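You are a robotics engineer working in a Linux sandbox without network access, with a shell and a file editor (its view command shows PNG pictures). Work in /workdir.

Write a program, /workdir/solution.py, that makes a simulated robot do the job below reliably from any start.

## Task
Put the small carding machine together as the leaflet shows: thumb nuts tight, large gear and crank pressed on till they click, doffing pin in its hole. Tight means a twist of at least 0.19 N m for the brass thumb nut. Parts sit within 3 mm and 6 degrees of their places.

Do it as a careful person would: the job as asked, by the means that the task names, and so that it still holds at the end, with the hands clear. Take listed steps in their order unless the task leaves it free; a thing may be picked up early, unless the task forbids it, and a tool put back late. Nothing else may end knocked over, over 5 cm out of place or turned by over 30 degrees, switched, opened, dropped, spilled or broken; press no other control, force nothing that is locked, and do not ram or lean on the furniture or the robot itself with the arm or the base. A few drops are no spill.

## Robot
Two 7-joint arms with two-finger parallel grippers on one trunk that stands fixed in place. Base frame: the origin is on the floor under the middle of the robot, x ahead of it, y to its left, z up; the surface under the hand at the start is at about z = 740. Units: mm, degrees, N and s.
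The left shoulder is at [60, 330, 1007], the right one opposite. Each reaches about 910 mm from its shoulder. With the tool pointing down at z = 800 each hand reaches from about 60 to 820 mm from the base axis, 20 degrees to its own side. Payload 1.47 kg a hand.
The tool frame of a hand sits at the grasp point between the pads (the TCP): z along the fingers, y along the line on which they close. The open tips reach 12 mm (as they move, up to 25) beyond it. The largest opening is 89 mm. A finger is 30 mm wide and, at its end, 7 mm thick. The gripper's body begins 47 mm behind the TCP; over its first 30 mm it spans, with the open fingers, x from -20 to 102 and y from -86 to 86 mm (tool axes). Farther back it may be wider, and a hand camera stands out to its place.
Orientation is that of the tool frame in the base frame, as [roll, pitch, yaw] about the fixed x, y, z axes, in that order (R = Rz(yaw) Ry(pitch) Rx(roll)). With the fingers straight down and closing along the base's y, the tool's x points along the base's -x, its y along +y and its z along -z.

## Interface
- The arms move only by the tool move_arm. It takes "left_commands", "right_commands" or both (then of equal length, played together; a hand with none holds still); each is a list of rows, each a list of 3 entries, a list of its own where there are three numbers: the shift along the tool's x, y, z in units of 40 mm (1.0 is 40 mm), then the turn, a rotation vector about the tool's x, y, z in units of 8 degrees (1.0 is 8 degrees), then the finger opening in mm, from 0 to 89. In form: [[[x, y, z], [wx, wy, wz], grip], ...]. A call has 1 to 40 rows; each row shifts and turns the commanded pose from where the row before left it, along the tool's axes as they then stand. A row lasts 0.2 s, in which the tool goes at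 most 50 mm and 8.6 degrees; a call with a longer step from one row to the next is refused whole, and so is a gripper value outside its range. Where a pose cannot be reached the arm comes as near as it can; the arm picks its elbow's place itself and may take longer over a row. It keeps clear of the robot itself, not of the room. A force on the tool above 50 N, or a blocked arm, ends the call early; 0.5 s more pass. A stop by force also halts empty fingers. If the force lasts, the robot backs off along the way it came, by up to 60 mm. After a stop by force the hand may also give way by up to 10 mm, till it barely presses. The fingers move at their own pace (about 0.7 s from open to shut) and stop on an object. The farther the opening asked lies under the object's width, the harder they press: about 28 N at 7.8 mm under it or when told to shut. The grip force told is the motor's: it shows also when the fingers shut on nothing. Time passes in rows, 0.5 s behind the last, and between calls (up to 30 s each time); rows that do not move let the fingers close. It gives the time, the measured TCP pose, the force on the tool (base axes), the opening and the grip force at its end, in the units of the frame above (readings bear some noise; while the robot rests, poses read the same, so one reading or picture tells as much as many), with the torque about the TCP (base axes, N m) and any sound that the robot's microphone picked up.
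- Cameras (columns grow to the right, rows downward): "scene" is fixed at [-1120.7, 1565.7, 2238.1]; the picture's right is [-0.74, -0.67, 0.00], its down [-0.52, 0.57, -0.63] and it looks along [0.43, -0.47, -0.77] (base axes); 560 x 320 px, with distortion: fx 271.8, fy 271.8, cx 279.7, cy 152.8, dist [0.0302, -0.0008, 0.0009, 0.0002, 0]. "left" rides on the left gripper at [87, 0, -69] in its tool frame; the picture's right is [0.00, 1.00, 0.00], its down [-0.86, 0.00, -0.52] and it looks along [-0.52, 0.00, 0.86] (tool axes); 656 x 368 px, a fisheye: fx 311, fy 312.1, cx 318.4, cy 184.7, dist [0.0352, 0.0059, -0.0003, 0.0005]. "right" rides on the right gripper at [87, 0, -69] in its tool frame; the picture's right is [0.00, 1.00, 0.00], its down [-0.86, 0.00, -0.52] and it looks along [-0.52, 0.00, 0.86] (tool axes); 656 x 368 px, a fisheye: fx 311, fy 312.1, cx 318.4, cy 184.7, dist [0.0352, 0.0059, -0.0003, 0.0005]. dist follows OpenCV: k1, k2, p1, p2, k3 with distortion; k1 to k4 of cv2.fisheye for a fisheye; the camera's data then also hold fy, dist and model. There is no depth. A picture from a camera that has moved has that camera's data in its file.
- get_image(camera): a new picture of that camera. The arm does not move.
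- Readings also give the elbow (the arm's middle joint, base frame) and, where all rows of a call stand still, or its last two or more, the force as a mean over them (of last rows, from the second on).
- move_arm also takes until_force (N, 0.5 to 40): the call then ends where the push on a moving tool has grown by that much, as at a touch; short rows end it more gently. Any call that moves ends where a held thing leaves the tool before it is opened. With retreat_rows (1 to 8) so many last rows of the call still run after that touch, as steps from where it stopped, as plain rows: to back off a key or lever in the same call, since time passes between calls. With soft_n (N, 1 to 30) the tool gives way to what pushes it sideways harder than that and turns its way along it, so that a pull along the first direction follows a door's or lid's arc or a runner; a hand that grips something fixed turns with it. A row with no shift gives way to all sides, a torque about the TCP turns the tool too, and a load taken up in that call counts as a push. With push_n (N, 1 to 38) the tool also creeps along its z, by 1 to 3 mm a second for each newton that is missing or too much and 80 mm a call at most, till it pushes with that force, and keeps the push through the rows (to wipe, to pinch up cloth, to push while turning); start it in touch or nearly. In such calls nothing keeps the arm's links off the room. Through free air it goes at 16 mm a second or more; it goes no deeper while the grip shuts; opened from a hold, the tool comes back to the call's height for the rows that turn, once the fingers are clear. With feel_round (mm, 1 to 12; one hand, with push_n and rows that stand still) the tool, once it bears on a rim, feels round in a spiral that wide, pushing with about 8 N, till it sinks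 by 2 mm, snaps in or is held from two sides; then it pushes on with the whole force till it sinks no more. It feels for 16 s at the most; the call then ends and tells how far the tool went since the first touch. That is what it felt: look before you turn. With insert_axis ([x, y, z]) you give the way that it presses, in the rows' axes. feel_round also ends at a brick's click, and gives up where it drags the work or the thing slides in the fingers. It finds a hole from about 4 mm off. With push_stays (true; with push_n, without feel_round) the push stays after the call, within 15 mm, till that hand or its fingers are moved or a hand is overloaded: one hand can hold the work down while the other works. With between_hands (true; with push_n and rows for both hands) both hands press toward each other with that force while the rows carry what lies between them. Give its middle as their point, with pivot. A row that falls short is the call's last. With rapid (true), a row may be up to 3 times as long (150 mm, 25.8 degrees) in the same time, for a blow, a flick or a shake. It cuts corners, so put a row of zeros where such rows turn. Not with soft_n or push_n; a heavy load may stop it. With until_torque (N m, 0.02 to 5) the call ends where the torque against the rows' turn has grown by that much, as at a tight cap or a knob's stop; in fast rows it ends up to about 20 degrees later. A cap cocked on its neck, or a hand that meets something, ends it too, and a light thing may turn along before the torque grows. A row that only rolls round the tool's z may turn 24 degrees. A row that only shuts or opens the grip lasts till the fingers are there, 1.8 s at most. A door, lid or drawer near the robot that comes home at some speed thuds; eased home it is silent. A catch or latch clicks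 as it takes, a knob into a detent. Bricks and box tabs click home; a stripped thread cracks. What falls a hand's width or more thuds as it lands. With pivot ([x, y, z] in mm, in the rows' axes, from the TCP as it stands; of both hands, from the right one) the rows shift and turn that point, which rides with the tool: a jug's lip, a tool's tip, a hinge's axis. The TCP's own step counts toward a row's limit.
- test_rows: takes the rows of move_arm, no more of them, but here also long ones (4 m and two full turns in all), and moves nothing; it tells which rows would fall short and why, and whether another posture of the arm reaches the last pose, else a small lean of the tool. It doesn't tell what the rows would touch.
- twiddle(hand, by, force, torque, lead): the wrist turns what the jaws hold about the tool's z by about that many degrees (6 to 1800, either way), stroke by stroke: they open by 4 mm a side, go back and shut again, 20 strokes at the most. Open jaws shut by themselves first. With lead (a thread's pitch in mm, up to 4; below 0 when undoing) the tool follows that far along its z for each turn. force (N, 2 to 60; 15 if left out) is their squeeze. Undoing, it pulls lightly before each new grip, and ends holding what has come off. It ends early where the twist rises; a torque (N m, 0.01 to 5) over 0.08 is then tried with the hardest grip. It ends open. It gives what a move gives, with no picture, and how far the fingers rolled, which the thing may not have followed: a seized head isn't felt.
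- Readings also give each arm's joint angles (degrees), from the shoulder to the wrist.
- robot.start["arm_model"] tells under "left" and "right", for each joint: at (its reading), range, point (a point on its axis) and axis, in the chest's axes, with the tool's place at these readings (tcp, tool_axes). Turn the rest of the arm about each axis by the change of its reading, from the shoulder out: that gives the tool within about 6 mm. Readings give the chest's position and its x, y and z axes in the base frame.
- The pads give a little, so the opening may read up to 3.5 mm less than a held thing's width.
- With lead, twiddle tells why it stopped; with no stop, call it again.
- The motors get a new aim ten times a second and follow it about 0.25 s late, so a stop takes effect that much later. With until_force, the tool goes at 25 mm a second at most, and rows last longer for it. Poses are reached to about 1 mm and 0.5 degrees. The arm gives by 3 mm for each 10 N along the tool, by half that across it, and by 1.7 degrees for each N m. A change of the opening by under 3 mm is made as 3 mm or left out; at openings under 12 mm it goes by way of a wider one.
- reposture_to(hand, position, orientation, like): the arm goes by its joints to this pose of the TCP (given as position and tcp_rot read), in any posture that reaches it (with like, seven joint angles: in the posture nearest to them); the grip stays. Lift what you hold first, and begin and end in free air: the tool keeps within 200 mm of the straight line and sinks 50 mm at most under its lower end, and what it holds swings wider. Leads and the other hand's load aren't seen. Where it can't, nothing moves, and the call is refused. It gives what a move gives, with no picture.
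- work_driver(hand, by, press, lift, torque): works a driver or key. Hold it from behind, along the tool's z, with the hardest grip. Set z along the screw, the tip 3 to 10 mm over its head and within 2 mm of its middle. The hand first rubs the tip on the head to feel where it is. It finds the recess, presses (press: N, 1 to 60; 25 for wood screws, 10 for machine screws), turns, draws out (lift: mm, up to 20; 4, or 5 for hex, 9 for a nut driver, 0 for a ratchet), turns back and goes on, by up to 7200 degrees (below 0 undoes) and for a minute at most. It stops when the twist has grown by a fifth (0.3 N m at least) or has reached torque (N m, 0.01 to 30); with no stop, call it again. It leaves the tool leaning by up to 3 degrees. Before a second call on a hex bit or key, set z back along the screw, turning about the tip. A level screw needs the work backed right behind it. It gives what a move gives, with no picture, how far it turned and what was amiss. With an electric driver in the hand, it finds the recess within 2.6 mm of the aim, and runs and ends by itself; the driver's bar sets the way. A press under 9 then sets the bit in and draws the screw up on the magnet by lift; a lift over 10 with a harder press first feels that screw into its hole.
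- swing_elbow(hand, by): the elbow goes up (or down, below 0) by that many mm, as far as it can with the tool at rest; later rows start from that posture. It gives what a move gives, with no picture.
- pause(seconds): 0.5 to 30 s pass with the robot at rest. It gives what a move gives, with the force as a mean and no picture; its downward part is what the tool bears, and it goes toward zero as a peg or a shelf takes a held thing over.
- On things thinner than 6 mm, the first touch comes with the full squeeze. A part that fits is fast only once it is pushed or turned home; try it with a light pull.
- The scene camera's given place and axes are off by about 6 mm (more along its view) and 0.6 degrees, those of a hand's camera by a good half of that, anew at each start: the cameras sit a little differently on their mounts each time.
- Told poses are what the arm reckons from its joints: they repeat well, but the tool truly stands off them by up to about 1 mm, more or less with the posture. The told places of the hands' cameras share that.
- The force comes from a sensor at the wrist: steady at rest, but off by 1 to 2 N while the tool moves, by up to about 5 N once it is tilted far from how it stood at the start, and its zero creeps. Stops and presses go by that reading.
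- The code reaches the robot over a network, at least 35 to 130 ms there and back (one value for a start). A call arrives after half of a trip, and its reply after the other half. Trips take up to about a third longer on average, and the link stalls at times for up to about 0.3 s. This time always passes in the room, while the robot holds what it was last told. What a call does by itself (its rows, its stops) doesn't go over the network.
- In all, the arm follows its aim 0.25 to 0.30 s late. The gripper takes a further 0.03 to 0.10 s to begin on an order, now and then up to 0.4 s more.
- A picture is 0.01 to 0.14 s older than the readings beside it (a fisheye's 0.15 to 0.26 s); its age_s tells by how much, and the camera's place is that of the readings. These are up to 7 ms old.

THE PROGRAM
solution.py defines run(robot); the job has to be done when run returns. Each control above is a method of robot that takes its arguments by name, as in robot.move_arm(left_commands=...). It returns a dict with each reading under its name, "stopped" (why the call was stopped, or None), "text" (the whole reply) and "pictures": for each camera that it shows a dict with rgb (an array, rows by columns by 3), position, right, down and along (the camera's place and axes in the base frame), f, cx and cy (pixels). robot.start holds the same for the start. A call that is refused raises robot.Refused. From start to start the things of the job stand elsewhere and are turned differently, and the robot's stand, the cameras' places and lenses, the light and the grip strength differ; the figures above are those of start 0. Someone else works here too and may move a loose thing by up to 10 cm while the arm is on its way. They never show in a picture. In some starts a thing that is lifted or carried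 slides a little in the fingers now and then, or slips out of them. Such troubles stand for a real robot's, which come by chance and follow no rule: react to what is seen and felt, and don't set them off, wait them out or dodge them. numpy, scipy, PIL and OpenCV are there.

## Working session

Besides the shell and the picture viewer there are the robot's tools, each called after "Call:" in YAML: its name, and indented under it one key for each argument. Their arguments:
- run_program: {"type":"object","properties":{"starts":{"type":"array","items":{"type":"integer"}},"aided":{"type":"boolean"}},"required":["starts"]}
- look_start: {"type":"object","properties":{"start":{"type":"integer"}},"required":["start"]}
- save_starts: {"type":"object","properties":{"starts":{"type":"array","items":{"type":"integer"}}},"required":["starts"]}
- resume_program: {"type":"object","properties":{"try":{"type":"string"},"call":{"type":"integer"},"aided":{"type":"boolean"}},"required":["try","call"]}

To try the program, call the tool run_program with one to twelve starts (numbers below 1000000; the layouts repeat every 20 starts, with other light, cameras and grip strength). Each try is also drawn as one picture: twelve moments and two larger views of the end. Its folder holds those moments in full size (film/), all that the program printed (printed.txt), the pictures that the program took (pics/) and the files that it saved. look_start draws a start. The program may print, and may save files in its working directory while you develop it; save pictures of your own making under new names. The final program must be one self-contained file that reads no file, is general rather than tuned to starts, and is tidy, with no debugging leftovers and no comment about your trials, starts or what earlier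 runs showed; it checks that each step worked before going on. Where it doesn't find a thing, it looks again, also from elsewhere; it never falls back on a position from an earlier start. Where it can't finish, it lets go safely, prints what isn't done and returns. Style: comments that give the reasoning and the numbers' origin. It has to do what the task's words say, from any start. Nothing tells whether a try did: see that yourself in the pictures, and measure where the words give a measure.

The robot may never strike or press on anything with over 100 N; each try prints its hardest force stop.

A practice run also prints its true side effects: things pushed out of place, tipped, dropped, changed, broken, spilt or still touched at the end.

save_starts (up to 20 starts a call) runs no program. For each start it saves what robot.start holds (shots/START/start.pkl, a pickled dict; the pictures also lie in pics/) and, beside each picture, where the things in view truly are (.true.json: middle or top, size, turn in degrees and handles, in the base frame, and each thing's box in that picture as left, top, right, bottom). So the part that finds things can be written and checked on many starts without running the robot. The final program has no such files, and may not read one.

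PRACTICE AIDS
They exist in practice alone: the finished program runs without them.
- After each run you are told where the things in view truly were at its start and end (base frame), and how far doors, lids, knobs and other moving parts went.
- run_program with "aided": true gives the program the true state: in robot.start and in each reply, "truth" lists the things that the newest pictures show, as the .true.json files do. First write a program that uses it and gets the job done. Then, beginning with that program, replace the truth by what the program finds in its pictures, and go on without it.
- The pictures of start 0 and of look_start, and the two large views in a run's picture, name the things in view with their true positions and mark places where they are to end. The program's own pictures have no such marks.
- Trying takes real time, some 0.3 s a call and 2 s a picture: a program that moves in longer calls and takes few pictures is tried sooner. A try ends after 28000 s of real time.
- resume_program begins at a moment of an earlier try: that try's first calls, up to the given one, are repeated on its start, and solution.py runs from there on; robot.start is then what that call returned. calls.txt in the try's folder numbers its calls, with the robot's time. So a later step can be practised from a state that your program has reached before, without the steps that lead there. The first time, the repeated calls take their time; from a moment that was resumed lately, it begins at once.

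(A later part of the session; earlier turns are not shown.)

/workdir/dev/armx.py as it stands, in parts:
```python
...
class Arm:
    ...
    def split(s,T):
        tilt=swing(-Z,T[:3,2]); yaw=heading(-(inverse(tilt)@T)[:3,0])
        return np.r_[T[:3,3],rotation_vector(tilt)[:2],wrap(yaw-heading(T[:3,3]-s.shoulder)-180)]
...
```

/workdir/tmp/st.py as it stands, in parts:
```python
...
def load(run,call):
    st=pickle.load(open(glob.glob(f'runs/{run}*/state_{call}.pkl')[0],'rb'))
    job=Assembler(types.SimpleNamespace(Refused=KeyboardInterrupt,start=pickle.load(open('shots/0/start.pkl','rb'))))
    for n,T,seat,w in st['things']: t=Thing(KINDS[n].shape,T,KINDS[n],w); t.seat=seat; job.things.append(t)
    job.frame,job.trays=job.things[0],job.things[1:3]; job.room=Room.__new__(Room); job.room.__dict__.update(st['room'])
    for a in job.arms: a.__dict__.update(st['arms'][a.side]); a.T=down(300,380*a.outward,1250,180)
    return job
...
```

Call:
run_program:
  starts: [232,223,222,227,228,231,233,234,235,238,236,230]

```text
start 232: the program ran to its end; ended at 2685 s after 1283 calls; force stops 0; side effects: none; picture: runs/032_start232/film.png
truly, at the start (base frame, mm): carder frame middle [576.0, -98.0, 792.0], turned 18.0 degrees; bronze bearing block middle [552.0, 220.0, 757.0], turned -90.0 degrees; bronze bearing block middle [510.0, 130.0, 757.0], turned 162.0 degrees; bronze bearing block middle [497.0, 220.0, 757.0], turned -90.0 degrees; bronze bearing block middle [452.0, 115.0, 757.0], turned -90.0 degrees; white feed pan middle [691.0, 144.0, 767.0], turned -90.0 degrees; small toothed roller middle [667.0, -398.0, 767.0], turned -91.0 degrees; large toothed drum middle [658.0, -523.0, 800.0], turned -91.0 degrees; dark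 cap rail middle [612.0, 319.0, 759.0], turned 0.0 degrees; black brush post middle [572.0, 180.0, 795.0], turned -90.0 degrees; dark cap rail middle [612.0, 275.0, 759.0], turned 0.0 degrees; black brush post middle [572.0, 144.0, 795.0], turned -90.0 degrees; small orange gear middle [523.0, -546.0, 755.0], turned -91.0 degrees; small packing brush middle [669.0, 229.0, 760.0], turned -90.0 degrees; red doffing pin middle [574.0, 106.0, 805.0], turned -90.0 degrees; brass thumb nut middle [432.0, 359.0, 752.0], turned 164.0 degrees
truly, at the end (base frame, mm): carder frame middle [544.0, -13.0, 792.0], turned -2.0 degrees; bronze bearing block middle [527.0, 49.0, 813.0], turned 178.0 degrees; bronze bearing block middle [606.0, 47.0, 813.0], turned -2.0 degrees; bronze bearing block middle [523.0, -73.0, 813.0], turned 178.0 degrees; white feed pan middle [446.0, -10.0, 811.0], turned -2.0 degrees; small toothed roller middle [525.0, -19.0, 818.0], turned -2.0 degrees; large toothed drum middle [603.0, -29.0, 818.0], turned -2.0 degrees; dark cap rail middle [563.0, -74.0, 830.0], turned -2.0 degrees; black brush post middle [606.0, 46.0, 861.0], turned 103.0 degrees; dark cap rail middle [567.0, 47.0, 830.0], turned -2.0 degrees; black brush post middle [603.0, -75.0, 861.0], turned -92.0 degrees; small orange gear middle [600.0, -98.0, 818.0], turned -2.0 degrees; small packing brush middle [604.0, -15.0, 887.0], turned 178.0 degrees; red doffing pin middle [403.0, 53.0, 828.0], turned 13.0 degrees; brass thumb nut middle [447.0, 52.0, 845.0], turned 12.0 degrees; brass thumb nut middle [443.0, -70.0, 845.0], turned -96.0 degrees
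Trying again, as the left arm did not get through: stopped (left hand): the held thing left the tool; the commanded pose is now the measured one.
Trying again, as the crank has left the fingers.
The carding machine is put together.

start 223: the program ran to its end; ended at 2666 s after 1251 calls; force stops 0; side effects: none; picture: runs/032_start223/film.png
truly, at the start (base frame, mm): carder frame middle [434.0, 1.0, 792.0], turned -162.0 degrees; bronze bearing block middle [402.0, 320.0, 757.0], turned -90.0 degrees; bronze bearing block middle [382.0, 272.0, 757.0], turned 23.0 degrees; bronze bearing block middle [347.0, 320.0, 757.0], turned -90.0 degrees; bronze bearing block middle [302.0, 215.0, 757.0], turned -90.0 degrees; white feed pan middle [541.0, 244.0, 767.0], turned -90.0 degrees; small toothed roller middle [521.0, -218.0, 767.0], turned -93.0 degrees; large toothed drum middle [507.0, -342.0, 800.0], turned -93.0 degrees; dark cap rail middle [533.0, 455.0, 746.0], turned 0.0 degrees; black brush post middle [422.0, 280.0, 795.0], turned -90.0 degrees; dark cap rail middle [528.0, 386.0, 758.0], turned 7.0 degrees; black brush post middle [422.0, 244.0, 795.0], turned -90.0 degrees; small orange gear middle [371.0, -360.0, 755.0], turned -93.0 degrees; small packing brush middle [519.0, 329.0, 760.0], turned -90.0 degrees; red doffing pin middle [424.0, 206.0, 805.0], turned -90.0 degrees; brass thumb nut middle [278.0, 416.0, 755.0], turned -107.0 degrees
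truly, at the end (base frame, mm): carder frame middle [442.0, 65.0, 792.0], turned 5.0 degrees; bronze bearing block middle [418.0, 124.0, 813.0], turned 5.0 degrees; bronze bearing block middle [497.0, 131.0, 813.0], turned 5.0 degrees; bronze bearing block middle [429.0, 2.0, 813.0], turned 5.0 degrees; white feed pan middle [345.0, 56.0, 811.0], turned 5.0 degrees; small toothed roller middle [424.0, 56.0, 818.0], turned 5.0 degrees; large toothed drum middle [503.0, 56.0, 818.0], turned 5.0 degrees; dark cap rail middle [457.0, 128.0, 830.0], turned 5.0 degrees; black brush post middle [497.0, 131.0, 861.0], turned 95.0 degrees; dark cap rail middle [468.0, 6.0, 830.0], turned 5.0 degrees; black brush post middle [507.0, 9.0, 861.0], turned -81.0 degrees; small orange gear middle [509.0, -13.0, 818.0], turned 5.0 degrees; small packing brush middle [502.0, 70.0, 887.0], turned -175.0 degrees; red doffing pin middle [295.0, 112.0, 828.0], turned 20.0 degrees; brass thumb nut middle [576.0, 138.0, 845.0], turned -173.0 degrees; brass thumb nut middle [350.0, -5.0, 845.0], turned -90.0 degrees
Trying again, as the fingers did not close on the rail.
Trying again, as the fingers did not close on the rail.
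Trying again, as the fingers did not close on the rail.
Trying again, as the left arm did not get through: stopped in row 4 (left hand): the held thing left the tool; the commanded pose is now the measured one.
The carding machine is put together.

start 222: the program ran to its end; ended at 2706 s after 1239 calls; force stops 0; side effects: none; picture: runs/032_start222/film.png
truly, at the start (base frame, mm): carder frame middle [554.0, 4.0, 792.0], turned -34.0 degrees; bronze bearing block middle [499.0, 344.0, 757.0], turned -88.0 degrees; bronze bearing block middle [474.0, 243.0, 757.0], turned 3.0 degrees; bronze bearing block middle [444.0, 342.0, 757.0], turned -88.0 degrees; bronze bearing block middle [403.0, 235.0, 757.0], turned -88.0 degrees; white feed pan middle [640.0, 273.0, 767.0], turned -88.0 degrees; small toothed roller middle [606.0, -252.0, 767.0], turned -83.0 degrees; large toothed drum middle [613.0, -377.0, 800.0], turned -83.0 degrees; dark cap rail middle [555.0, 445.0, 759.0], turned 2.0 degrees; black brush post middle [520.0, 305.0, 795.0], turned -88.0 degrees; dark cap rail middle [557.0, 401.0, 759.0], turned 2.0 degrees; black brush post middle [522.0, 269.0, 795.0], turned -88.0 degrees; small orange gear middle [482.0, -404.0, 755.0], turned -123.0 degrees; small packing brush middle [615.0, 357.0, 760.0], turned -88.0 degrees; red doffing pin middle [525.0, 231.0, 805.0], turned -88.0 degrees; brass thumb nut middle [387.0, 437.0, 755.0], turned -88.0 degrees
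truly, at the end (base frame, mm): carder frame middle [523.0, 98.0, 792.0], turned -1.0 degrees; bronze bearing block middle [582.0, 36.0, 813.0], turned 179.0 degrees; bronze bearing block middle [505.0, 159.0, 813.0], turned 0.0 degrees; bronze bearing block middle [503.0, 37.0, 813.0], turned 179.0 degrees; white feed pan middle [426.0, 98.0, 811.0], turned 0.0 degrees; small toothed roller middle [504.0, 91.0, 818.0], turned -1.0 degrees; large toothed drum middle [583.0, 83.0, 818.0], turned -1.0 degrees; dark cap rail middle [543.0, 37.0, 830.0], turned -1.0 degrees; black brush post middle [582.0, 38.0, 861.0], turned -84.0 degrees; dark cap rail middle [545.0, 159.0, 830.0], turned 0.0 degrees; black brush post middle [584.0, 159.0, 861.0], turned -88.0 degrees; small orange gear middle [581.0, 14.0, 818.0], turned 179.0 degrees; small packing brush middle [583.0, 98.0, 887.0], turned 179.0 degrees; red doffing pin middle [380.0, 160.0, 828.0], turned 106.0 degrees; brass thumb nut middle [662.0, 36.0, 845.0], turned 95.0 degrees; brass thumb nut middle [423.0, 38.0, 845.0], turned 57.0 degrees
Trying again, as the nut has left the fingers.
Trying again, as the crank has left the fingers.
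The carding machine is put together.

start 227: the program ran to its end; ended at 2514 s after 1217 calls; force stops 0; side effects: none; picture: runs/032_start227/film.png
truly, at the start (base frame, mm): carder frame middle [482.0, 30.0, 792.0], turned -27.0 degrees; bronze bearing block middle [446.0, 354.0, 757.0], turned -90.0 degrees; bronze bearing block middle [401.0, 294.0, 757.0], turned -90.0 degrees; bronze bearing block middle [389.0, 366.0, 757.0], turned 52.0 degrees; bronze bearing block middle [418.0, 243.0, 757.0], turned 1.0 degrees; white feed pan middle [585.0, 277.0, 767.0], turned -90.0 degrees; small toothed roller middle [539.0, -303.0, 767.0], turned -92.0 degrees; large toothed drum middle [526.0, -427.0, 800.0], turned -92.0 degrees; dark cap rail middle [506.0, 453.0, 759.0], turned 0.0 degrees; black brush post middle [466.0, 314.0, 795.0], turned -90.0 degrees; dark cap rail middle [506.0, 409.0, 759.0], turned 0.0 degrees; black brush post middle [466.0, 278.0, 795.0], turned -90.0 degrees; small orange gear middle [401.0, -413.0, 755.0], turned 178.0 degrees; small packing brush middle [563.0, 362.0, 760.0], turned -90.0 degrees; red doffing pin middle [467.0, 240.0, 805.0], turned -90.0 degrees; brass thumb nut middle [338.0, 451.0, 755.0], turned -90.0 degrees
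truly, at the end (base frame, mm): carder frame middle [503.0, 93.0, 792.0], turned -1.0 degrees; bronze bearing block middle [486.0, 155.0, 813.0], turned 179.0 degrees; bronze bearing block middle [564.0, 154.0, 813.0], turned -1.0 degrees; bronze bearing block middle [483.0, 32.0, 813.0], turned -1.0 degrees; white feed pan middle [405.0, 94.0, 811.0], turned -1.0 degrees; small toothed roller middle [484.0, 86.0, 818.0], turned -1.0 degrees; large toothed drum middle [563.0, 78.0, 818.0], turned -1.0 degrees; dark cap rail middle [525.0, 154.0, 830.0], turned -1.0 degrees; black brush post middle [563.0, 32.0, 861.0], turned -90.0 degrees; dark cap rail middle [524.0, 32.0, 830.0], turned -1.0 degrees; black brush post middle [565.0, 154.0, 861.0], turned -91.0 degrees; small orange gear middle [561.0, 9.0, 818.0], turned 179.0 degrees; small packing brush middle [564.0, 93.0, 887.0], turned 179.0 degrees; red doffing pin middle [362.0, 157.0, 828.0], turned 14.0 degrees; brass thumb nut middle [644.0, 152.0, 845.0], turned -18.0 degrees; brass thumb nut middle [405.0, 156.0, 845.0], turned 91.0 degrees
Trying again, as the nut is not where it was.
Trying again, as the left arm did not get through: out of reach.
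The carding machine is put together.

start 228: the program ran to its end; ended at 2362 s after 1170 calls; force stops 0; side effects: none; picture: runs/032_start228/film.png
truly, at the start (base frame, mm): carder frame middle [463.0, 39.0, 792.0], turned -88.0 degrees; bronze bearing block middle [414.0, 390.0, 757.0], turned -89.0 degrees; bronze bearing block middle [369.0, 330.0, 757.0], turned -89.0 degrees; bronze bearing block middle [359.0, 390.0, 757.0], turned -89.0 degrees; bronze bearing block middle [315.0, 284.0, 757.0], turned -89.0 degrees; white feed pan middle [553.0, 316.0, 767.0], turned -89.0 degrees; small toothed roller middle [520.0, -231.0, 767.0], turned -89.0 degrees; large toothed drum middle [515.0, -356.0, 800.0], turned -89.0 degrees; dark cap rail middle [510.0, 483.0, 759.0], turned 3.0 degrees; black brush post middle [434.0, 350.0, 795.0], turned -89.0 degrees; dark cap rail middle [473.0, 446.0, 759.0], turned 1.0 degrees; black brush post middle [434.0, 314.0, 795.0], turned -89.0 degrees; small orange gear middle [378.0, -403.0, 755.0], turned -101.0 degrees; small packing brush middle [530.0, 400.0, 760.0], turned -89.0 degrees; red doffing pin middle [437.0, 276.0, 805.0], turned -89.0 degrees; brass thumb nut middle [348.0, 501.0, 755.0], turned 23.0 degrees
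truly, at the end (base frame, mm): carder frame middle [460.0, 59.0, 792.0], turned 1.0 degrees; bronze bearing block middle [439.0, 120.0, 813.0], turned -179.0 degrees; bronze bearing block middle [518.0, 122.0, 813.0], turned -178.0 degrees; bronze bearing block middle [442.0, -2.0, 813.0], turned 1.0 degrees; white feed pan middle [362.0, 56.0, 811.0], turned 2.0 degrees; small toothed roller middle [441.0, 52.0, 818.0], turned 1.0 degrees; large toothed drum middle [520.0, 46.0, 818.0], turned 2.0 degrees; dark cap rail middle [479.0, 121.0, 830.0], turned 2.0 degrees; black brush post middle [522.0, -1.0, 861.0], turned -87.0 degrees; dark cap rail middle [482.0, -1.0, 830.0], turned 1.0 degrees; black brush post middle [519.0, 123.0, 861.0], turned -88.0 degrees; small orange gear middle [522.0, -22.0, 818.0], turned -177.0 degrees; small packing brush middle [521.0, 61.0, 887.0], turned -178.0 degrees; red doffing pin middle [316.0, 117.0, 828.0], turned -88.0 degrees; brass thumb nut middle [362.0, -4.0, 845.0], turned -107.0 degrees; brass thumb nut middle [359.0, 118.0, 845.0], turned 176.0 degrees
The carding machine is put together.

start 231: the program ran to its end; ended at 2347 s after 1130 calls; force stops 0; side effects: none; picture: runs/032_start231/film.png
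truly, at the start (base frame, mm): carder frame middle [483.0, 39.0, 792.0], turned -45.0 degrees; bronze bearing block middle [452.0, 370.0, 757.0], turned -90.0 degrees; bronze bearing block middle [342.0, 321.0, 757.0], turned 76.0 degrees; bronze bearing block middle [395.0, 352.0, 757.0], turned -123.0 degrees; bronze bearing block middle [352.0, 265.0, 757.0], turned -90.0 degrees; white feed pan middle [591.0, 294.0, 767.0], turned -90.0 degrees; small toothed roller middle [545.0, -212.0, 767.0], turned -91.0 degrees; large toothed drum middle [536.0, -337.0, 800.0], turned -91.0 degrees; dark cap rail middle [503.0, 499.0, 758.0], turned -8.0 degrees; black brush post middle [472.0, 330.0, 795.0], turned -90.0 degrees; dark cap rail middle [512.0, 425.0, 759.0], turned 0.0 degrees; black brush post middle [472.0, 294.0, 795.0], turned -90.0 degrees; small orange gear middle [397.0, -382.0, 755.0], turned 82.0 degrees; small packing brush middle [569.0, 379.0, 760.0], turned -90.0 degrees; red doffing pin middle [474.0, 256.0, 805.0], turned -90.0 degrees; brass thumb nut middle [344.0, 467.0, 755.0], turned -90.0 degrees
truly, at the end (base frame, mm): carder frame middle [484.0, 56.0, 792.0], turned 1.0 degrees; bronze bearing block middle [464.0, 117.0, 813.0], turned 1.0 degrees; bronze bearing block middle [543.0, 119.0, 813.0], turned -179.0 degrees; bronze bearing block middle [465.0, -5.0, 813.0], turned 1.0 degrees; white feed pan middle [386.0, 54.0, 811.0], turned 1.0 degrees; small toothed roller middle [465.0, 49.0, 818.0], turned 0.0 degrees; large toothed drum middle [544.0, 43.0, 818.0], turned 1.0 degrees; dark cap rail middle [504.0, -4.0, 830.0], turned -179.0 degrees; black brush post middle [544.0, 118.0, 861.0], turned 106.0 degrees;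 dark cap rail middle [504.0, 118.0, 830.0], turned 1.0 degrees; black brush post middle [544.0, -4.0, 861.0], turned 104.0 degrees; small orange gear middle [545.0, -26.0, 818.0], turned 2.0 degrees; small packing brush middle [544.0, 58.0, 887.0], turned -180.0 degrees; red doffing pin middle [339.0, 115.0, 828.0], turned -89.0 degrees; brass thumb nut middle [384.0, 116.0, 845.0], turned 176.0 degrees; brass thumb nut middle [386.0, -6.0, 845.0], turned -99.0 degrees
The carding machine is put together.

start 233: the program ran to its end; ended at 2549 s after 1210 calls; force stops 0; side effects: none; picture: runs/032_start233/film.png
truly, at the start (base frame, mm): carder frame middle [543.0, 13.0, 792.0], turned 1.0 degrees; bronze bearing block middle [502.0, 270.0, 757.0], turned -90.0 degrees; bronze bearing block middle [457.0, 210.0, 757.0], turned -90.0 degrees; bronze bearing block middle [447.0, 270.0, 757.0], turned -90.0 degrees; bronze bearing block middle [427.0, 165.0, 757.0], turned 165.0 degrees; white feed pan middle [641.0, 194.0, 767.0], turned -90.0 degrees; small toothed roller middle [610.0, -355.0, 767.0], turned -90.0 degrees; large toothed drum middle [604.0, -480.0, 800.0], turned -90.0 degrees; dark cap rail middle [562.0, 369.0, 759.0], turned 0.0 degrees; black brush post middle [522.0, 230.0, 795.0], turned -90.0 degrees; dark cap rail middle [562.0, 325.0, 759.0], turned 0.0 degrees; black brush post middle [522.0, 194.0, 795.0], turned -90.0 degrees; small orange gear middle [469.0, -506.0, 755.0], turned -90.0 degrees; small packing brush middle [619.0, 279.0, 760.0], turned -90.0 degrees; red doffing pin middle [524.0, 156.0, 805.0], turned -90.0 degrees; brass thumb nut middle [460.0, 406.0, 751.0], turned -76.0 degrees
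truly, at the end (base frame, mm): carder frame middle [515.0, 24.0, 792.0], turned 1.0 degrees; bronze bearing block middle [576.0, -36.0, 813.0], turned -179.0 degrees; bronze bearing block middle [497.0, -38.0, 813.0], turned 1.0 degrees; bronze bearing block middle [495.0, 85.0, 813.0], turned 1.0 degrees; white feed pan middle [417.0, 21.0, 811.0], turned 1.0 degrees; small toothed roller middle [496.0, 16.0, 818.0], turned 1.0 degrees; large toothed drum middle [575.0, 11.0, 818.0], turned 1.0 degrees; dark cap rail middle [537.0, -37.0, 830.0], turned 1.0 degrees; black brush post middle [574.0, 86.0, 861.0], turned -89.0 degrees; dark cap rail middle [534.0, 85.0, 830.0], turned 1.0 degrees; black brush post middle [577.0, -36.0, 861.0], turned -89.0 degrees; small orange gear middle [576.0, -58.0, 818.0], turned -179.0 degrees; small packing brush middle [575.0, 25.0, 887.0], turned -179.0 degrees; red doffing pin middle [370.0, 81.0, 828.0], turned 106.0 degrees; brass thumb nut middle [414.0, 83.0, 845.0], turned 133.0 degrees; brass thumb nut middle [653.0, 88.0, 845.0], turned -99.0 degrees
The carding machine is put together.

start 234: the program ran to its end; ended at 3114 s after 1496 calls; force stops 0; side effects: none; picture: runs/032_start234/film.png
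truly, at the start (base frame, mm): carder frame middle [495.0, -57.0, 792.0], turned -19.0 degrees; bronze bearing block middle [342.0, 422.0, 757.0], turned 12.0 degrees; bronze bearing block middle [424.0, 263.0, 757.0], turned -9.0 degrees; bronze bearing block middle [397.0, 320.0, 757.0], turned -90.0 degrees; bronze bearing block middle [362.0, 261.0, 757.0], turned -139.0 degrees; white feed pan middle [591.0, 244.0, 767.0], turned -90.0 degrees; small toothed roller middle [558.0, -286.0, 767.0], turned -81.0 degrees; large toothed drum middle [569.0, -411.0, 800.0], turned -81.0 degrees; dark cap rail middle [512.0, 419.0, 759.0], turned 0.0 degrees; black brush post middle [472.0, 280.0, 795.0], turned -90.0 degrees; dark cap rail middle [512.0, 375.0, 759.0], turned 0.0 degrees; black brush post middle [472.0, 244.0, 795.0], turned -90.0 degrees; small orange gear middle [425.0, -420.0, 755.0], turned -38.0 degrees; small packing brush middle [569.0, 329.0, 760.0], turned -90.0 degrees; red doffing pin middle [474.0, 206.0, 805.0], turned -90.0 degrees; brass thumb nut middle [301.0, 270.0, 751.0], turned -64.0 degrees
truly, at the end (base frame, mm): carder frame middle [483.0, 68.0, 792.0], turned 1.0 degrees; bronze bearing block middle [465.0, 6.0, 813.0], turned 1.0 degrees; bronze bearing block middle [463.0, 129.0, 813.0], turned 1.0 degrees; bronze bearing block middle [542.0, 131.0, 813.0], turned -179.0 degrees; white feed pan middle [385.0, 65.0, 811.0], turned 1.0 degrees; small toothed roller middle [464.0, 60.0, 818.0], turned 1.0 degrees; large toothed drum middle [543.0, 55.0, 818.0], turned 1.0 degrees; dark cap rail middle [504.0, 7.0, 830.0], turned 1.0 degrees; black brush post middle [542.0, 130.0, 861.0], turned -90.0 degrees; dark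 cap rail middle [502.0, 129.0, 830.0], turned 1.0 degrees; black brush post middle [544.0, 8.0, 861.0], turned -89.0 degrees; small orange gear middle [544.0, -14.0, 818.0], turned 1.0 degrees; small packing brush middle [543.0, 69.0, 887.0], turned -179.0 degrees; red doffing pin middle [338.0, 125.0, 828.0], turned 16.0 degrees; brass thumb nut middle [624.0, 11.0, 845.0], turned 87.0 degrees; brass thumb nut middle [621.0, 133.0, 845.0], turned 169.0 degrees
Trying again, as the frame did not get through: stopped in row 9 (right hand): the held thing left the tool; the commanded pose is now the measured one.
Trying again, as the left arm did not get through: stopped (left hand): the held thing left the tool; the commanded pose is now the measured one.
Trying again, as the left arm did not get through: stopped in row 4 (left hand): the held thing left the tool; the commanded pose is now the measured one.
Trying again, as the left arm did not get through: stopped (left hand): the held thing left the tool; the commanded pose is now the measured one.
Trying again, as the nut has left the fingers.
The carding machine is put together.

start 235: the program ran to its end; ended at 2651 s after 1255 calls; force stops 0; side effects: none; picture: runs/032_start235/film.png
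truly, at the start (base frame, mm): carder frame middle [478.0, -12.0, 792.0], turned -178.0 degrees; bronze bearing block middle [452.0, 370.0, 757.0], turned -90.0 degrees; bronze bearing block middle [407.0, 310.0, 757.0], turned -90.0 degrees; bronze bearing block middle [397.0, 370.0, 757.0], turned -90.0 degrees; bronze bearing block middle [352.0, 265.0, 757.0], turned -90.0 degrees; white feed pan middle [591.0, 294.0, 767.0], turned -90.0 degrees; small toothed roller middle [549.0, -208.0, 767.0], turned -96.0 degrees; large toothed drum middle [529.0, -331.0, 800.0], turned -96.0 degrees; dark cap rail middle [512.0, 469.0, 759.0], turned 0.0 degrees; black brush post middle [472.0, 330.0, 795.0], turned -90.0 degrees; dark cap rail middle [512.0, 425.0, 759.0], turned 0.0 degrees; black brush post middle [472.0, 294.0, 795.0], turned -90.0 degrees; small orange gear middle [393.0, -343.0, 755.0], turned -96.0 degrees; small packing brush middle [569.0, 379.0, 760.0], turned -90.0 degrees; red doffing pin middle [474.0, 256.0, 805.0], turned -90.0 degrees; brass thumb nut middle [344.0, 467.0, 755.0], turned -90.0 degrees
truly, at the end (base frame, mm): carder frame middle [509.0, 104.0, 792.0], turned -4.0 degrees; bronze bearing block middle [495.0, 166.0, 813.0], turned -4.0 degrees; bronze bearing block middle [574.0, 161.0, 813.0], turned 176.0 degrees; bronze bearing block middle [487.0, 44.0, 813.0], turned -4.0 degrees; white feed pan middle [412.0, 110.0, 811.0], turned -4.0 degrees; small toothed roller middle [490.0, 98.0, 818.0], turned -4.0 degrees; large toothed drum middle [568.0, 85.0, 818.0], turned -4.0 degrees; dark cap rail middle [526.0, 42.0, 830.0], turned -4.0 degrees; black brush post middle [574.0, 160.0, 861.0], turned -96.0 degrees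; dark cap rail middle [534.0, 163.0, 830.0], turned -4.0 degrees; black brush post middle [565.0, 39.0, 861.0], turned -94.0 degrees; small orange gear middle [562.0, 16.0, 818.0], turned -4.0 degrees; small packing brush middle [570.0, 100.0, 887.0], turned 176.0 degrees; red doffing pin middle [370.0, 175.0, 828.0], turned -95.0 degrees; brass thumb nut middle [406.0, 50.0, 845.0], turned 93.0 degrees; brass thumb nut middle [653.0, 155.0, 845.0], turned 143.0 degrees
Trying again, as the nut has left the fingers.
The carding machine is put together.

start 238: the program ran to its end; ended at 2459 s after 1155 calls; force stops 0; side effects: none; picture: runs/032_start238/film.png
truly, at the start (base frame, mm): carder frame middle [504.0, -119.0, 792.0], turned 140.0 degrees; bronze bearing block middle [460.0, 234.0, 757.0], turned -8.0 degrees; bronze bearing block middle [415.0, 165.0, 757.0], turned -89.0 degrees; bronze bearing block middle [404.0, 225.0, 757.0], turned -89.0 degrees; bronze bearing block middle [361.0, 119.0, 757.0], turned -89.0 degrees; white feed pan middle [599.0, 153.0, 767.0], turned -89.0 degrees; small toothed roller middle [549.0, -379.0, 767.0], turned -86.0 degrees; large toothed drum middle [552.0, -504.0, 800.0], turned -86.0 degrees; dark cap rail middle [516.0, 326.0, 759.0], turned 1.0 degrees; black brush post middle [480.0, 187.0, 795.0], turned -89.0 degrees; dark cap rail middle [517.0, 282.0, 759.0], turned 1.0 degrees; black brush post middle [480.0, 151.0, 795.0], turned -89.0 degrees; small orange gear middle [420.0, -539.0, 755.0], turned -86.0 degrees; small packing brush middle [575.0, 238.0, 760.0], turned -89.0 degrees; red doffing pin middle [483.0, 113.0, 805.0], turned -89.0 degrees; brass thumb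 nut middle [349.0, 321.0, 755.0], turned -89.0 degrees
truly, at the end (base frame, mm): carder frame middle [486.0, -10.0, 792.0], turned 1.0 degrees; bronze bearing block middle [545.0, 53.0, 813.0], turned 1.0 degrees; bronze bearing block middle [468.0, -71.0, 813.0], turned 1.0 degrees; bronze bearing block middle [466.0, 51.0, 813.0], turned 1.0 degrees; white feed pan middle [388.0, -12.0, 811.0], turned 2.0 degrees; small toothed roller middle [467.0, -17.0, 818.0], turned 1.0 degrees; large toothed drum middle [546.0, -23.0, 818.0], turned 1.0 degrees; dark cap rail middle [507.0, -70.0, 830.0], turned 1.0 degrees; black brush post middle [545.0, 52.0, 861.0], turned 92.0 degrees; dark cap rail middle [505.0, 52.0, 830.0], turned 1.0 degrees; black brush post middle [547.0, -69.0, 861.0], turned -87.0 degrees; small orange gear middle [546.0, -92.0, 818.0], turned 1.0 degrees; small packing brush middle [546.0, -8.0, 887.0], turned -179.0 degrees; red doffing pin middle [342.0, 49.0, 828.0], turned -88.0 degrees; brass thumb nut middle [385.0, 49.0, 845.0], turned -10.0 degrees; brass thumb nut middle [624.0, 54.0, 845.0], turned -97.0 degrees
Trying again, as the block is not where it was.
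Trying again, as the block is not where it was.
The carding machine is put together.

start 236: the program ran to its end; ended at 2570 s after 1233 calls; force stops 0; side effects: none; picture: runs/032_start236/film.png
truly, at the start (base frame, mm): carder frame middle [590.0, -104.0, 792.0], turned -120.0 degrees; bronze bearing block middle [565.0, 235.0, 757.0], turned -89.0 degrees; bronze bearing block middle [528.0, 150.0, 757.0], turned 84.0 degrees; bronze bearing block middle [510.0, 234.0, 757.0], turned -89.0 degrees; bronze bearing block middle [467.0, 128.0, 757.0], turned -89.0 degrees; white feed pan middle [705.0, 161.0, 767.0], turned -89.0 degrees; small toothed roller middle [685.0, -390.0, 767.0], turned -85.0 degrees; large toothed drum middle [688.0, -515.0, 800.0], turned -85.0 degrees; dark cap rail middle [624.0, 334.0, 759.0], turned 1.0 degrees; black brush post middle [586.0, 195.0, 795.0], turned -89.0 degrees; dark cap rail middle [625.0, 290.0, 759.0], turned 1.0 degrees; black brush post middle [586.0, 159.0, 795.0], turned -89.0 degrees; small orange gear middle [543.0, -517.0, 755.0], turned -114.0 degrees; small packing brush middle [682.0, 245.0, 760.0], turned -89.0 degrees; red doffing pin middle [589.0, 121.0, 805.0], turned -89.0 degrees; brass thumb nut middle [462.0, 344.0, 755.0], turned 96.0 degrees
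truly, at the end (base frame, mm): carder frame middle [553.0, -9.0, 792.0], turned 0.0 degrees; bronze bearing block middle [534.0, 52.0, 813.0], turned 0.0 degrees; bronze bearing block middle [613.0, 52.0, 813.0], turned 0.0 degrees; bronze bearing block middle [534.0, -70.0, 813.0], turned 180.0 degrees; white feed pan middle [455.0, -10.0, 811.0], turned 0.0 degrees; small toothed roller middle [534.0, -16.0, 818.0], turned 0.0 degrees; large toothed drum middle [613.0, -24.0, 818.0], turned 0.0 degrees; dark cap rail middle [573.0, 52.0, 830.0], turned 0.0 degrees; black brush post middle [613.0, 52.0, 861.0], turned -89.0 degrees; dark cap rail middle [574.0, -70.0, 830.0], turned 0.0 degrees; black brush post middle [613.0, -70.0, 861.0], turned -89.0 degrees; small orange gear middle [612.0, -92.0, 818.0], turned 180.0 degrees; small packing brush middle [613.0, -9.0, 887.0], turned -180.0 degrees; red doffing pin middle [409.0, 52.0, 828.0], turned 15.0 degrees; brass thumb nut middle [693.0, 52.0, 845.0], turned -102.0 degrees; brass thumb nut middle [693.0, -70.0, 845.0], turned 110.0 degrees
Trying again, as the nut is not where it was.
The carding machine is put together.

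start 230: the program ran to its end; ended at 2737 s after 1239 calls; force stops 0; side effects: none; picture: runs/032_start230/film.png
truly, at the start (base frame, mm): carder frame middle [506.0, -7.0, 792.0], turned -170.0 degrees; bronze bearing block middle [452.0, 370.0, 757.0], turned -90.0 degrees; bronze bearing block middle [407.0, 310.0, 757.0], turned -90.0 degrees; bronze bearing block middle [397.0, 370.0, 757.0], turned -90.0 degrees; bronze bearing block middle [352.0, 265.0, 757.0], turned -90.0 degrees; white feed pan middle [591.0, 294.0, 767.0], turned -90.0 degrees; small toothed roller middle [577.0, -258.0, 767.0], turned -95.0 degrees; large toothed drum middle [559.0, -381.0, 800.0], turned -95.0 degrees; dark cap rail middle [534.0, 457.0, 759.0], turned 20.0 degrees; black brush post middle [472.0, 330.0, 795.0], turned -90.0 degrees; dark cap rail middle [280.0, 268.0, 746.0], turned 91.0 degrees; black brush post middle [472.0, 294.0, 795.0], turned -90.0 degrees; small orange gear middle [416.0, -350.0, 755.0], turned 87.0 degrees; small packing brush middle [569.0, 379.0, 760.0], turned -90.0 degrees; red doffing pin middle [474.0, 256.0, 805.0], turned -90.0 degrees; brass thumb nut middle [325.0, 509.0, 751.0], turned 42.0 degrees
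truly, at the end (base frame, mm): carder frame middle [498.0, 81.0, 792.0], turned -1.0 degrees; bronze bearing block middle [557.0, 19.0, 813.0], turned 179.0 degrees; bronze bearing block middle [480.0, 143.0, 813.0], turned 179.0 degrees; bronze bearing block middle [478.0, 20.0, 813.0], turned 179.0 degrees; white feed pan middle [400.0, 82.0, 811.0], turned -1.0 degrees; small toothed roller middle [479.0, 74.0, 818.0], turned -1.0 degrees; large toothed drum middle [558.0, 66.0, 818.0], turned -1.0 degrees; dark cap rail middle [517.0, 19.0, 830.0], turned -1.0 degrees; black brush post middle [556.0, 19.0, 861.0], turned -90.0 degrees; dark cap rail middle [519.0, 141.0, 830.0], turned -1.0 degrees; black brush post middle [559.0, 141.0, 861.0], turned -91.0 degrees; small orange gear middle [557.0, -3.0, 818.0], turned 179.0 degrees; small packing brush middle [558.0, 80.0, 887.0], turned 179.0 degrees; red doffing pin middle [356.0, 144.0, 828.0], turned 103.0 degrees; brass thumb nut middle [637.0, 18.0, 845.0], turned 25.0 degrees; brass thumb nut middle [398.0, 21.0, 845.0], turned 150.0 degrees
Trying again, as the block is not where it was.
The carding machine is put together.
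```

```bash
cd /workdir; cmp solution.py tmp/final_032.py && echo same; ls runs/032_start232 runs/032_start232/film; head -c 1500 runs/032_start232/calls.txt; echo; grep -i -m5 "twiddle" runs/032_start232/calls.txt | cut -c1-400; grep -i -c "click\|snap" runs/032_start*/calls.txt
```

```text
same
runs/032_start232:
calls.txt
film
film.png
pics
printed.txt
solution.py

runs/032_start232/film:
00_0s.png
01_55s.png
02_100s.png
03_210s.png
04_331s.png
05_534s.png
06_777s.png
07_1021s.png
08_1343s.png
09_1766s.png
10_2188s.png
11_2685s.png
1 3.8 s reposture_to
2 7.4 s reposture_to
3 10.6 s reposture_to
4 11.7 s pause
5 11.8 s get_image
6 13.7 s reposture_to
7 14.8 s pause
8 15.0 s get_image
9 17.2 s reposture_to
10 18.3 s pause
11 18.4 s get_image
12 20.8 s reposture_to
13 21.9 s pause
14 22.0 s get_image
15 23.8 s reposture_to
16 24.9 s pause
17 25.0 s get_image
18 28.6 s reposture_to
19 31.9 s reposture_to
20 32.9 s pause
21 33.0 s get_image
22 35.0 s reposture_to
23 36.1 s pause
24 36.2 s get_image
25 38.4 s reposture_to
26 39.5 s pause
27 39.6 s get_image
28 42.0 s reposture_to
29 43.1 s pause
30 43.2 s get_image
31 45.0 s reposture_to
32 46.1 s pause
33 46.2 s get_image
34 49.7 s reposture_to
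35 53.4 s reposture_to
36 54.5 s reposture_to
37 55.5 s move_arm
38 57.1 s reposture_to
39 58.7 s reposture_to
40 60.2 s reposture_to
41 61.4 s reposture_to
42 62.5 s reposture_to
43 63.5 s reposture_to
44 65.3 s move_arm
45 65.4 s get_image
46 66.6 s reposture_to
47 67.8 s reposture_to
48 68.8 s reposture_to
49 70.7 s move_arm
50 70.8 s get_image
51 72.6 s reposture_to
52 74.1 s reposture_to
53 75.1 s move_arm
54 75.2 s get_image
55 77.7 s reposture_to
56 78.7 s move_arm
57 78.8 s get_image
58 80.7 s reposture_to
59 81.7 s move_arm
60 81.8 s get_image
61 83.8 s reposture_to
62 85.2 s reposture_to
63 86.7 s reposture_to
64 88.0 s reposture_to
65 89.0 s move_arm
66 90.7 s reposture_to
67 92.4 s reposture_to
68 94.5 s reposture_to
69 95.8 s reposture_to
70 98.4 s move_arm
71 98.5 s get_image
72 99.7 s reposture_to
73 10
579 961.2 s twiddle
580 1021.3 s twiddle
581 1045.2 s twiddle
624 1180.5 s twiddle
625 1240.2 s twiddle
runs/032_start222/calls.txt:0
runs/032_start223/calls.txt:0
runs/032_start227/calls.txt:0
runs/032_start228/calls.txt:0
runs/032_start230/calls.txt:0
runs/032_start231/calls.txt:0
runs/032_start232/calls.txt:0
runs/032_start233/calls.txt:0
runs/032_start234/calls.txt:0
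runs/032_start235/calls.txt:0
runs/032_start236/calls.txt:0
runs/032_start238/calls.txt:0
```

View /workdir/runs/032_start234/film.png

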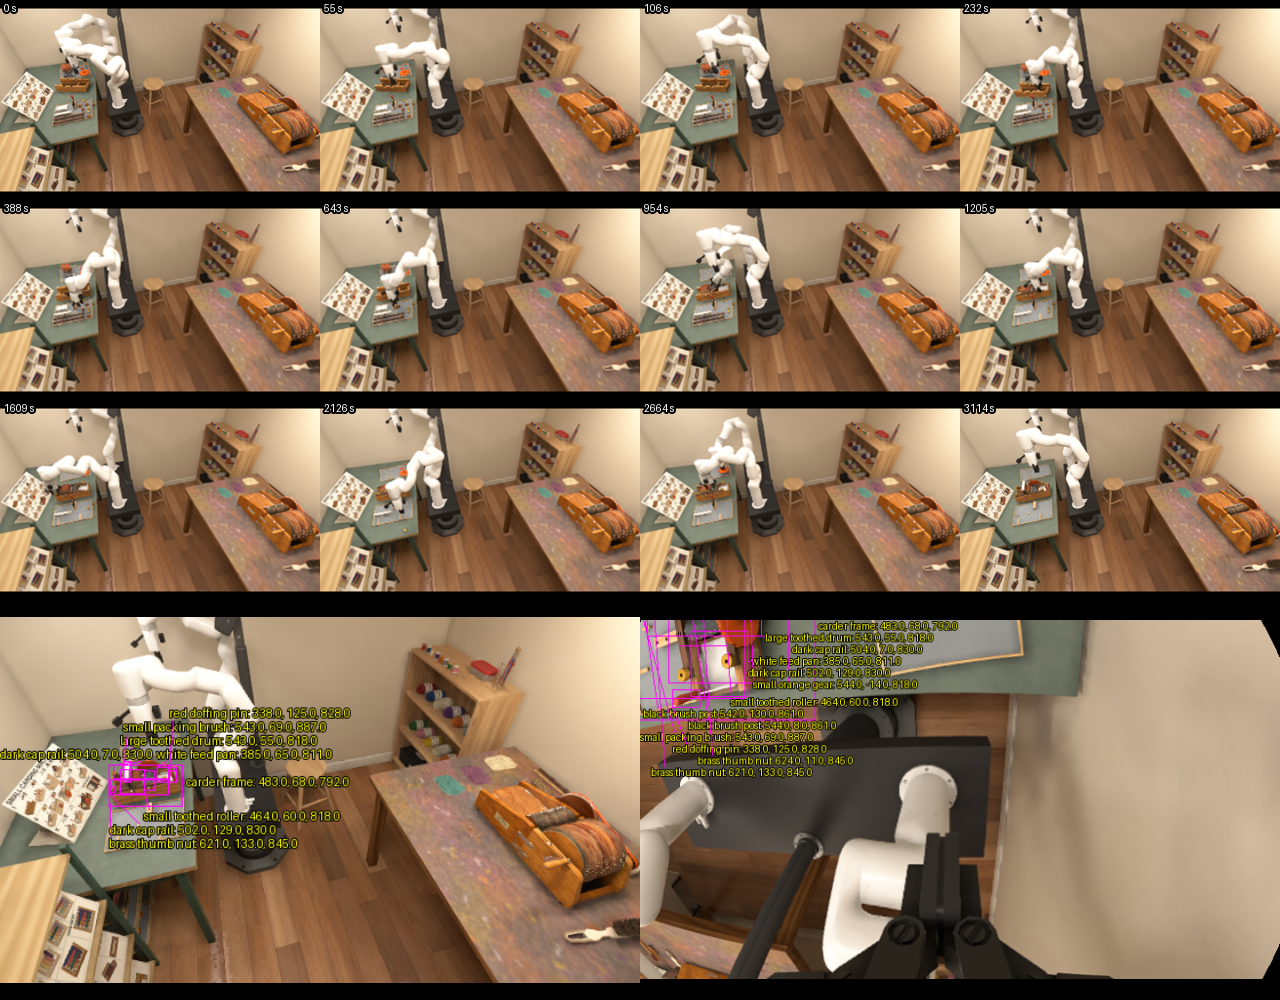

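```bash
cd /workdir && cat dev/m.py; ls runs/032_start232/pics | tail -14; cat runs/032_start232/pics/$(ls runs/032_start232/pics | grep json | tail -1) | head -c 900; for d in runs/032_start*; do echo $d $(ls $d/pics/*.png | wc -l) twiddles $(grep -c twiddle $d/calls.txt); done
```

```text
import sys,glob,cv2,numpy as np,os
d=glob.glob(f'/workdir/runs/{sys.argv[1]}*')[0]; C=int(os.environ.get('C',2)); Zm=float(os.environ.get('Z',1))
ims=[]
for n in sys.argv[2:]:
    f=sorted(glob.glob(f'{d}/pics/{int(n):03d}_*.png'))[0]; im=cv2.resize(cv2.imread(f),None,fx=Zm,fy=Zm,interpolation=cv2.INTER_AREA); cv2.putText(im,n,(5,20),0,.7,(0,255,255),2); ims.append(im)
while len(ims)%C: ims.append(0*ims[0])
cv2.imwrite('/workdir/tmp/a.png',np.vstack([np.hstack(ims[k:k+C]) for k in range(0,len(ims),C)]))
941_right.json
941_right.png
944_right.json
944_right.png
964_right.json
964_right.png
988_right.json
988_right.png
991_right.json
991_right.png
994_right.json
994_right.png
997_right.json
997_right.png
{"position": [685.4, -122.3, 992.8], "right": [-0.2132, -0.977, 0.0011], "down": [-0.8349, 0.1828, 0.519], "along": [-0.5073, 0.1098, -0.8547], "f": 311.0, "cx": 318.4, "cy": 184.7, "fy": 312.1, "dist": [0.0352, 0.0059, -0.0003, 0.0005], "model": "fisheye", "age_s": 0.181}runs/032_start222 219 twiddles 12
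runs/032_start223 221 twiddles 12
runs/032_start227 207 twiddles 12
runs/032_start228 201 twiddles 12
runs/032_start230 214 twiddles 12
runs/032_start231 195 twiddles 12
runs/032_start232 220 twiddles 12
runs/032_start233 206 twiddles 12
runs/032_start234 264 twiddles 12
runs/032_start235 213 twiddles 12
runs/032_start236 211 twiddles 12
runs/032_start238 205 twiddles 12
```

```bash
cd /workdir && cat > tmp/end.py <<'EOF'
import glob,json,cv2,numpy as np,sys
F={232:(544,-13),223:(442,65),222:(523,98),227:(503,93),228:(460,59),231:(484,56),233:(515,24),234:(483,68),235:(509,104),238:(486,-10),236:(553,-9),230:(498,81)}
def proj(c,p):
    v=np.array([c['right'],c['down'],c['along']])@(np.array(p,float)-c['position']); r=np.hypot(*v[:2]); th=np.arctan2(r,v[2])
    return np.array([c['cx'],c['cy']])+c['f']*th*(1+.0352*th*th)*v[:2]/r
tiles=[]
for s,(x,y) in F.items():
    fs=sorted(glob.glob(f'runs/032_start{s}/pics/*.json'),key=lambda f:int(f.split('/')[-1].split('_')[0]))
    # the last two looks at the whole frame come just before the two looks at the pin
    for f in fs[-4:-2]:
        c=json.load(open(f)); im=cv2.imread(f[:-4]+'png'); u,v=proj(c,(x,y-10,830))
        im=cv2.getRectSubPix(im,(500,300),(float(u),float(np.clip(v,150,218)))); cv2.putText(im,f'{s} #{f.split("/")[-1][:-5]}',(4,18),0,.6,(0,255,255),2); tiles.append(im)
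for k in range(2):
    t=tiles[12*k:12*k+12]; cv2.imwrite(f'tmp/end{k}.png',np.vstack([np.hstack(t[i:i+4]) for i in range(0,12,4)]))
EOF
python3 tmp/end.py
```

```text
(no output)
```

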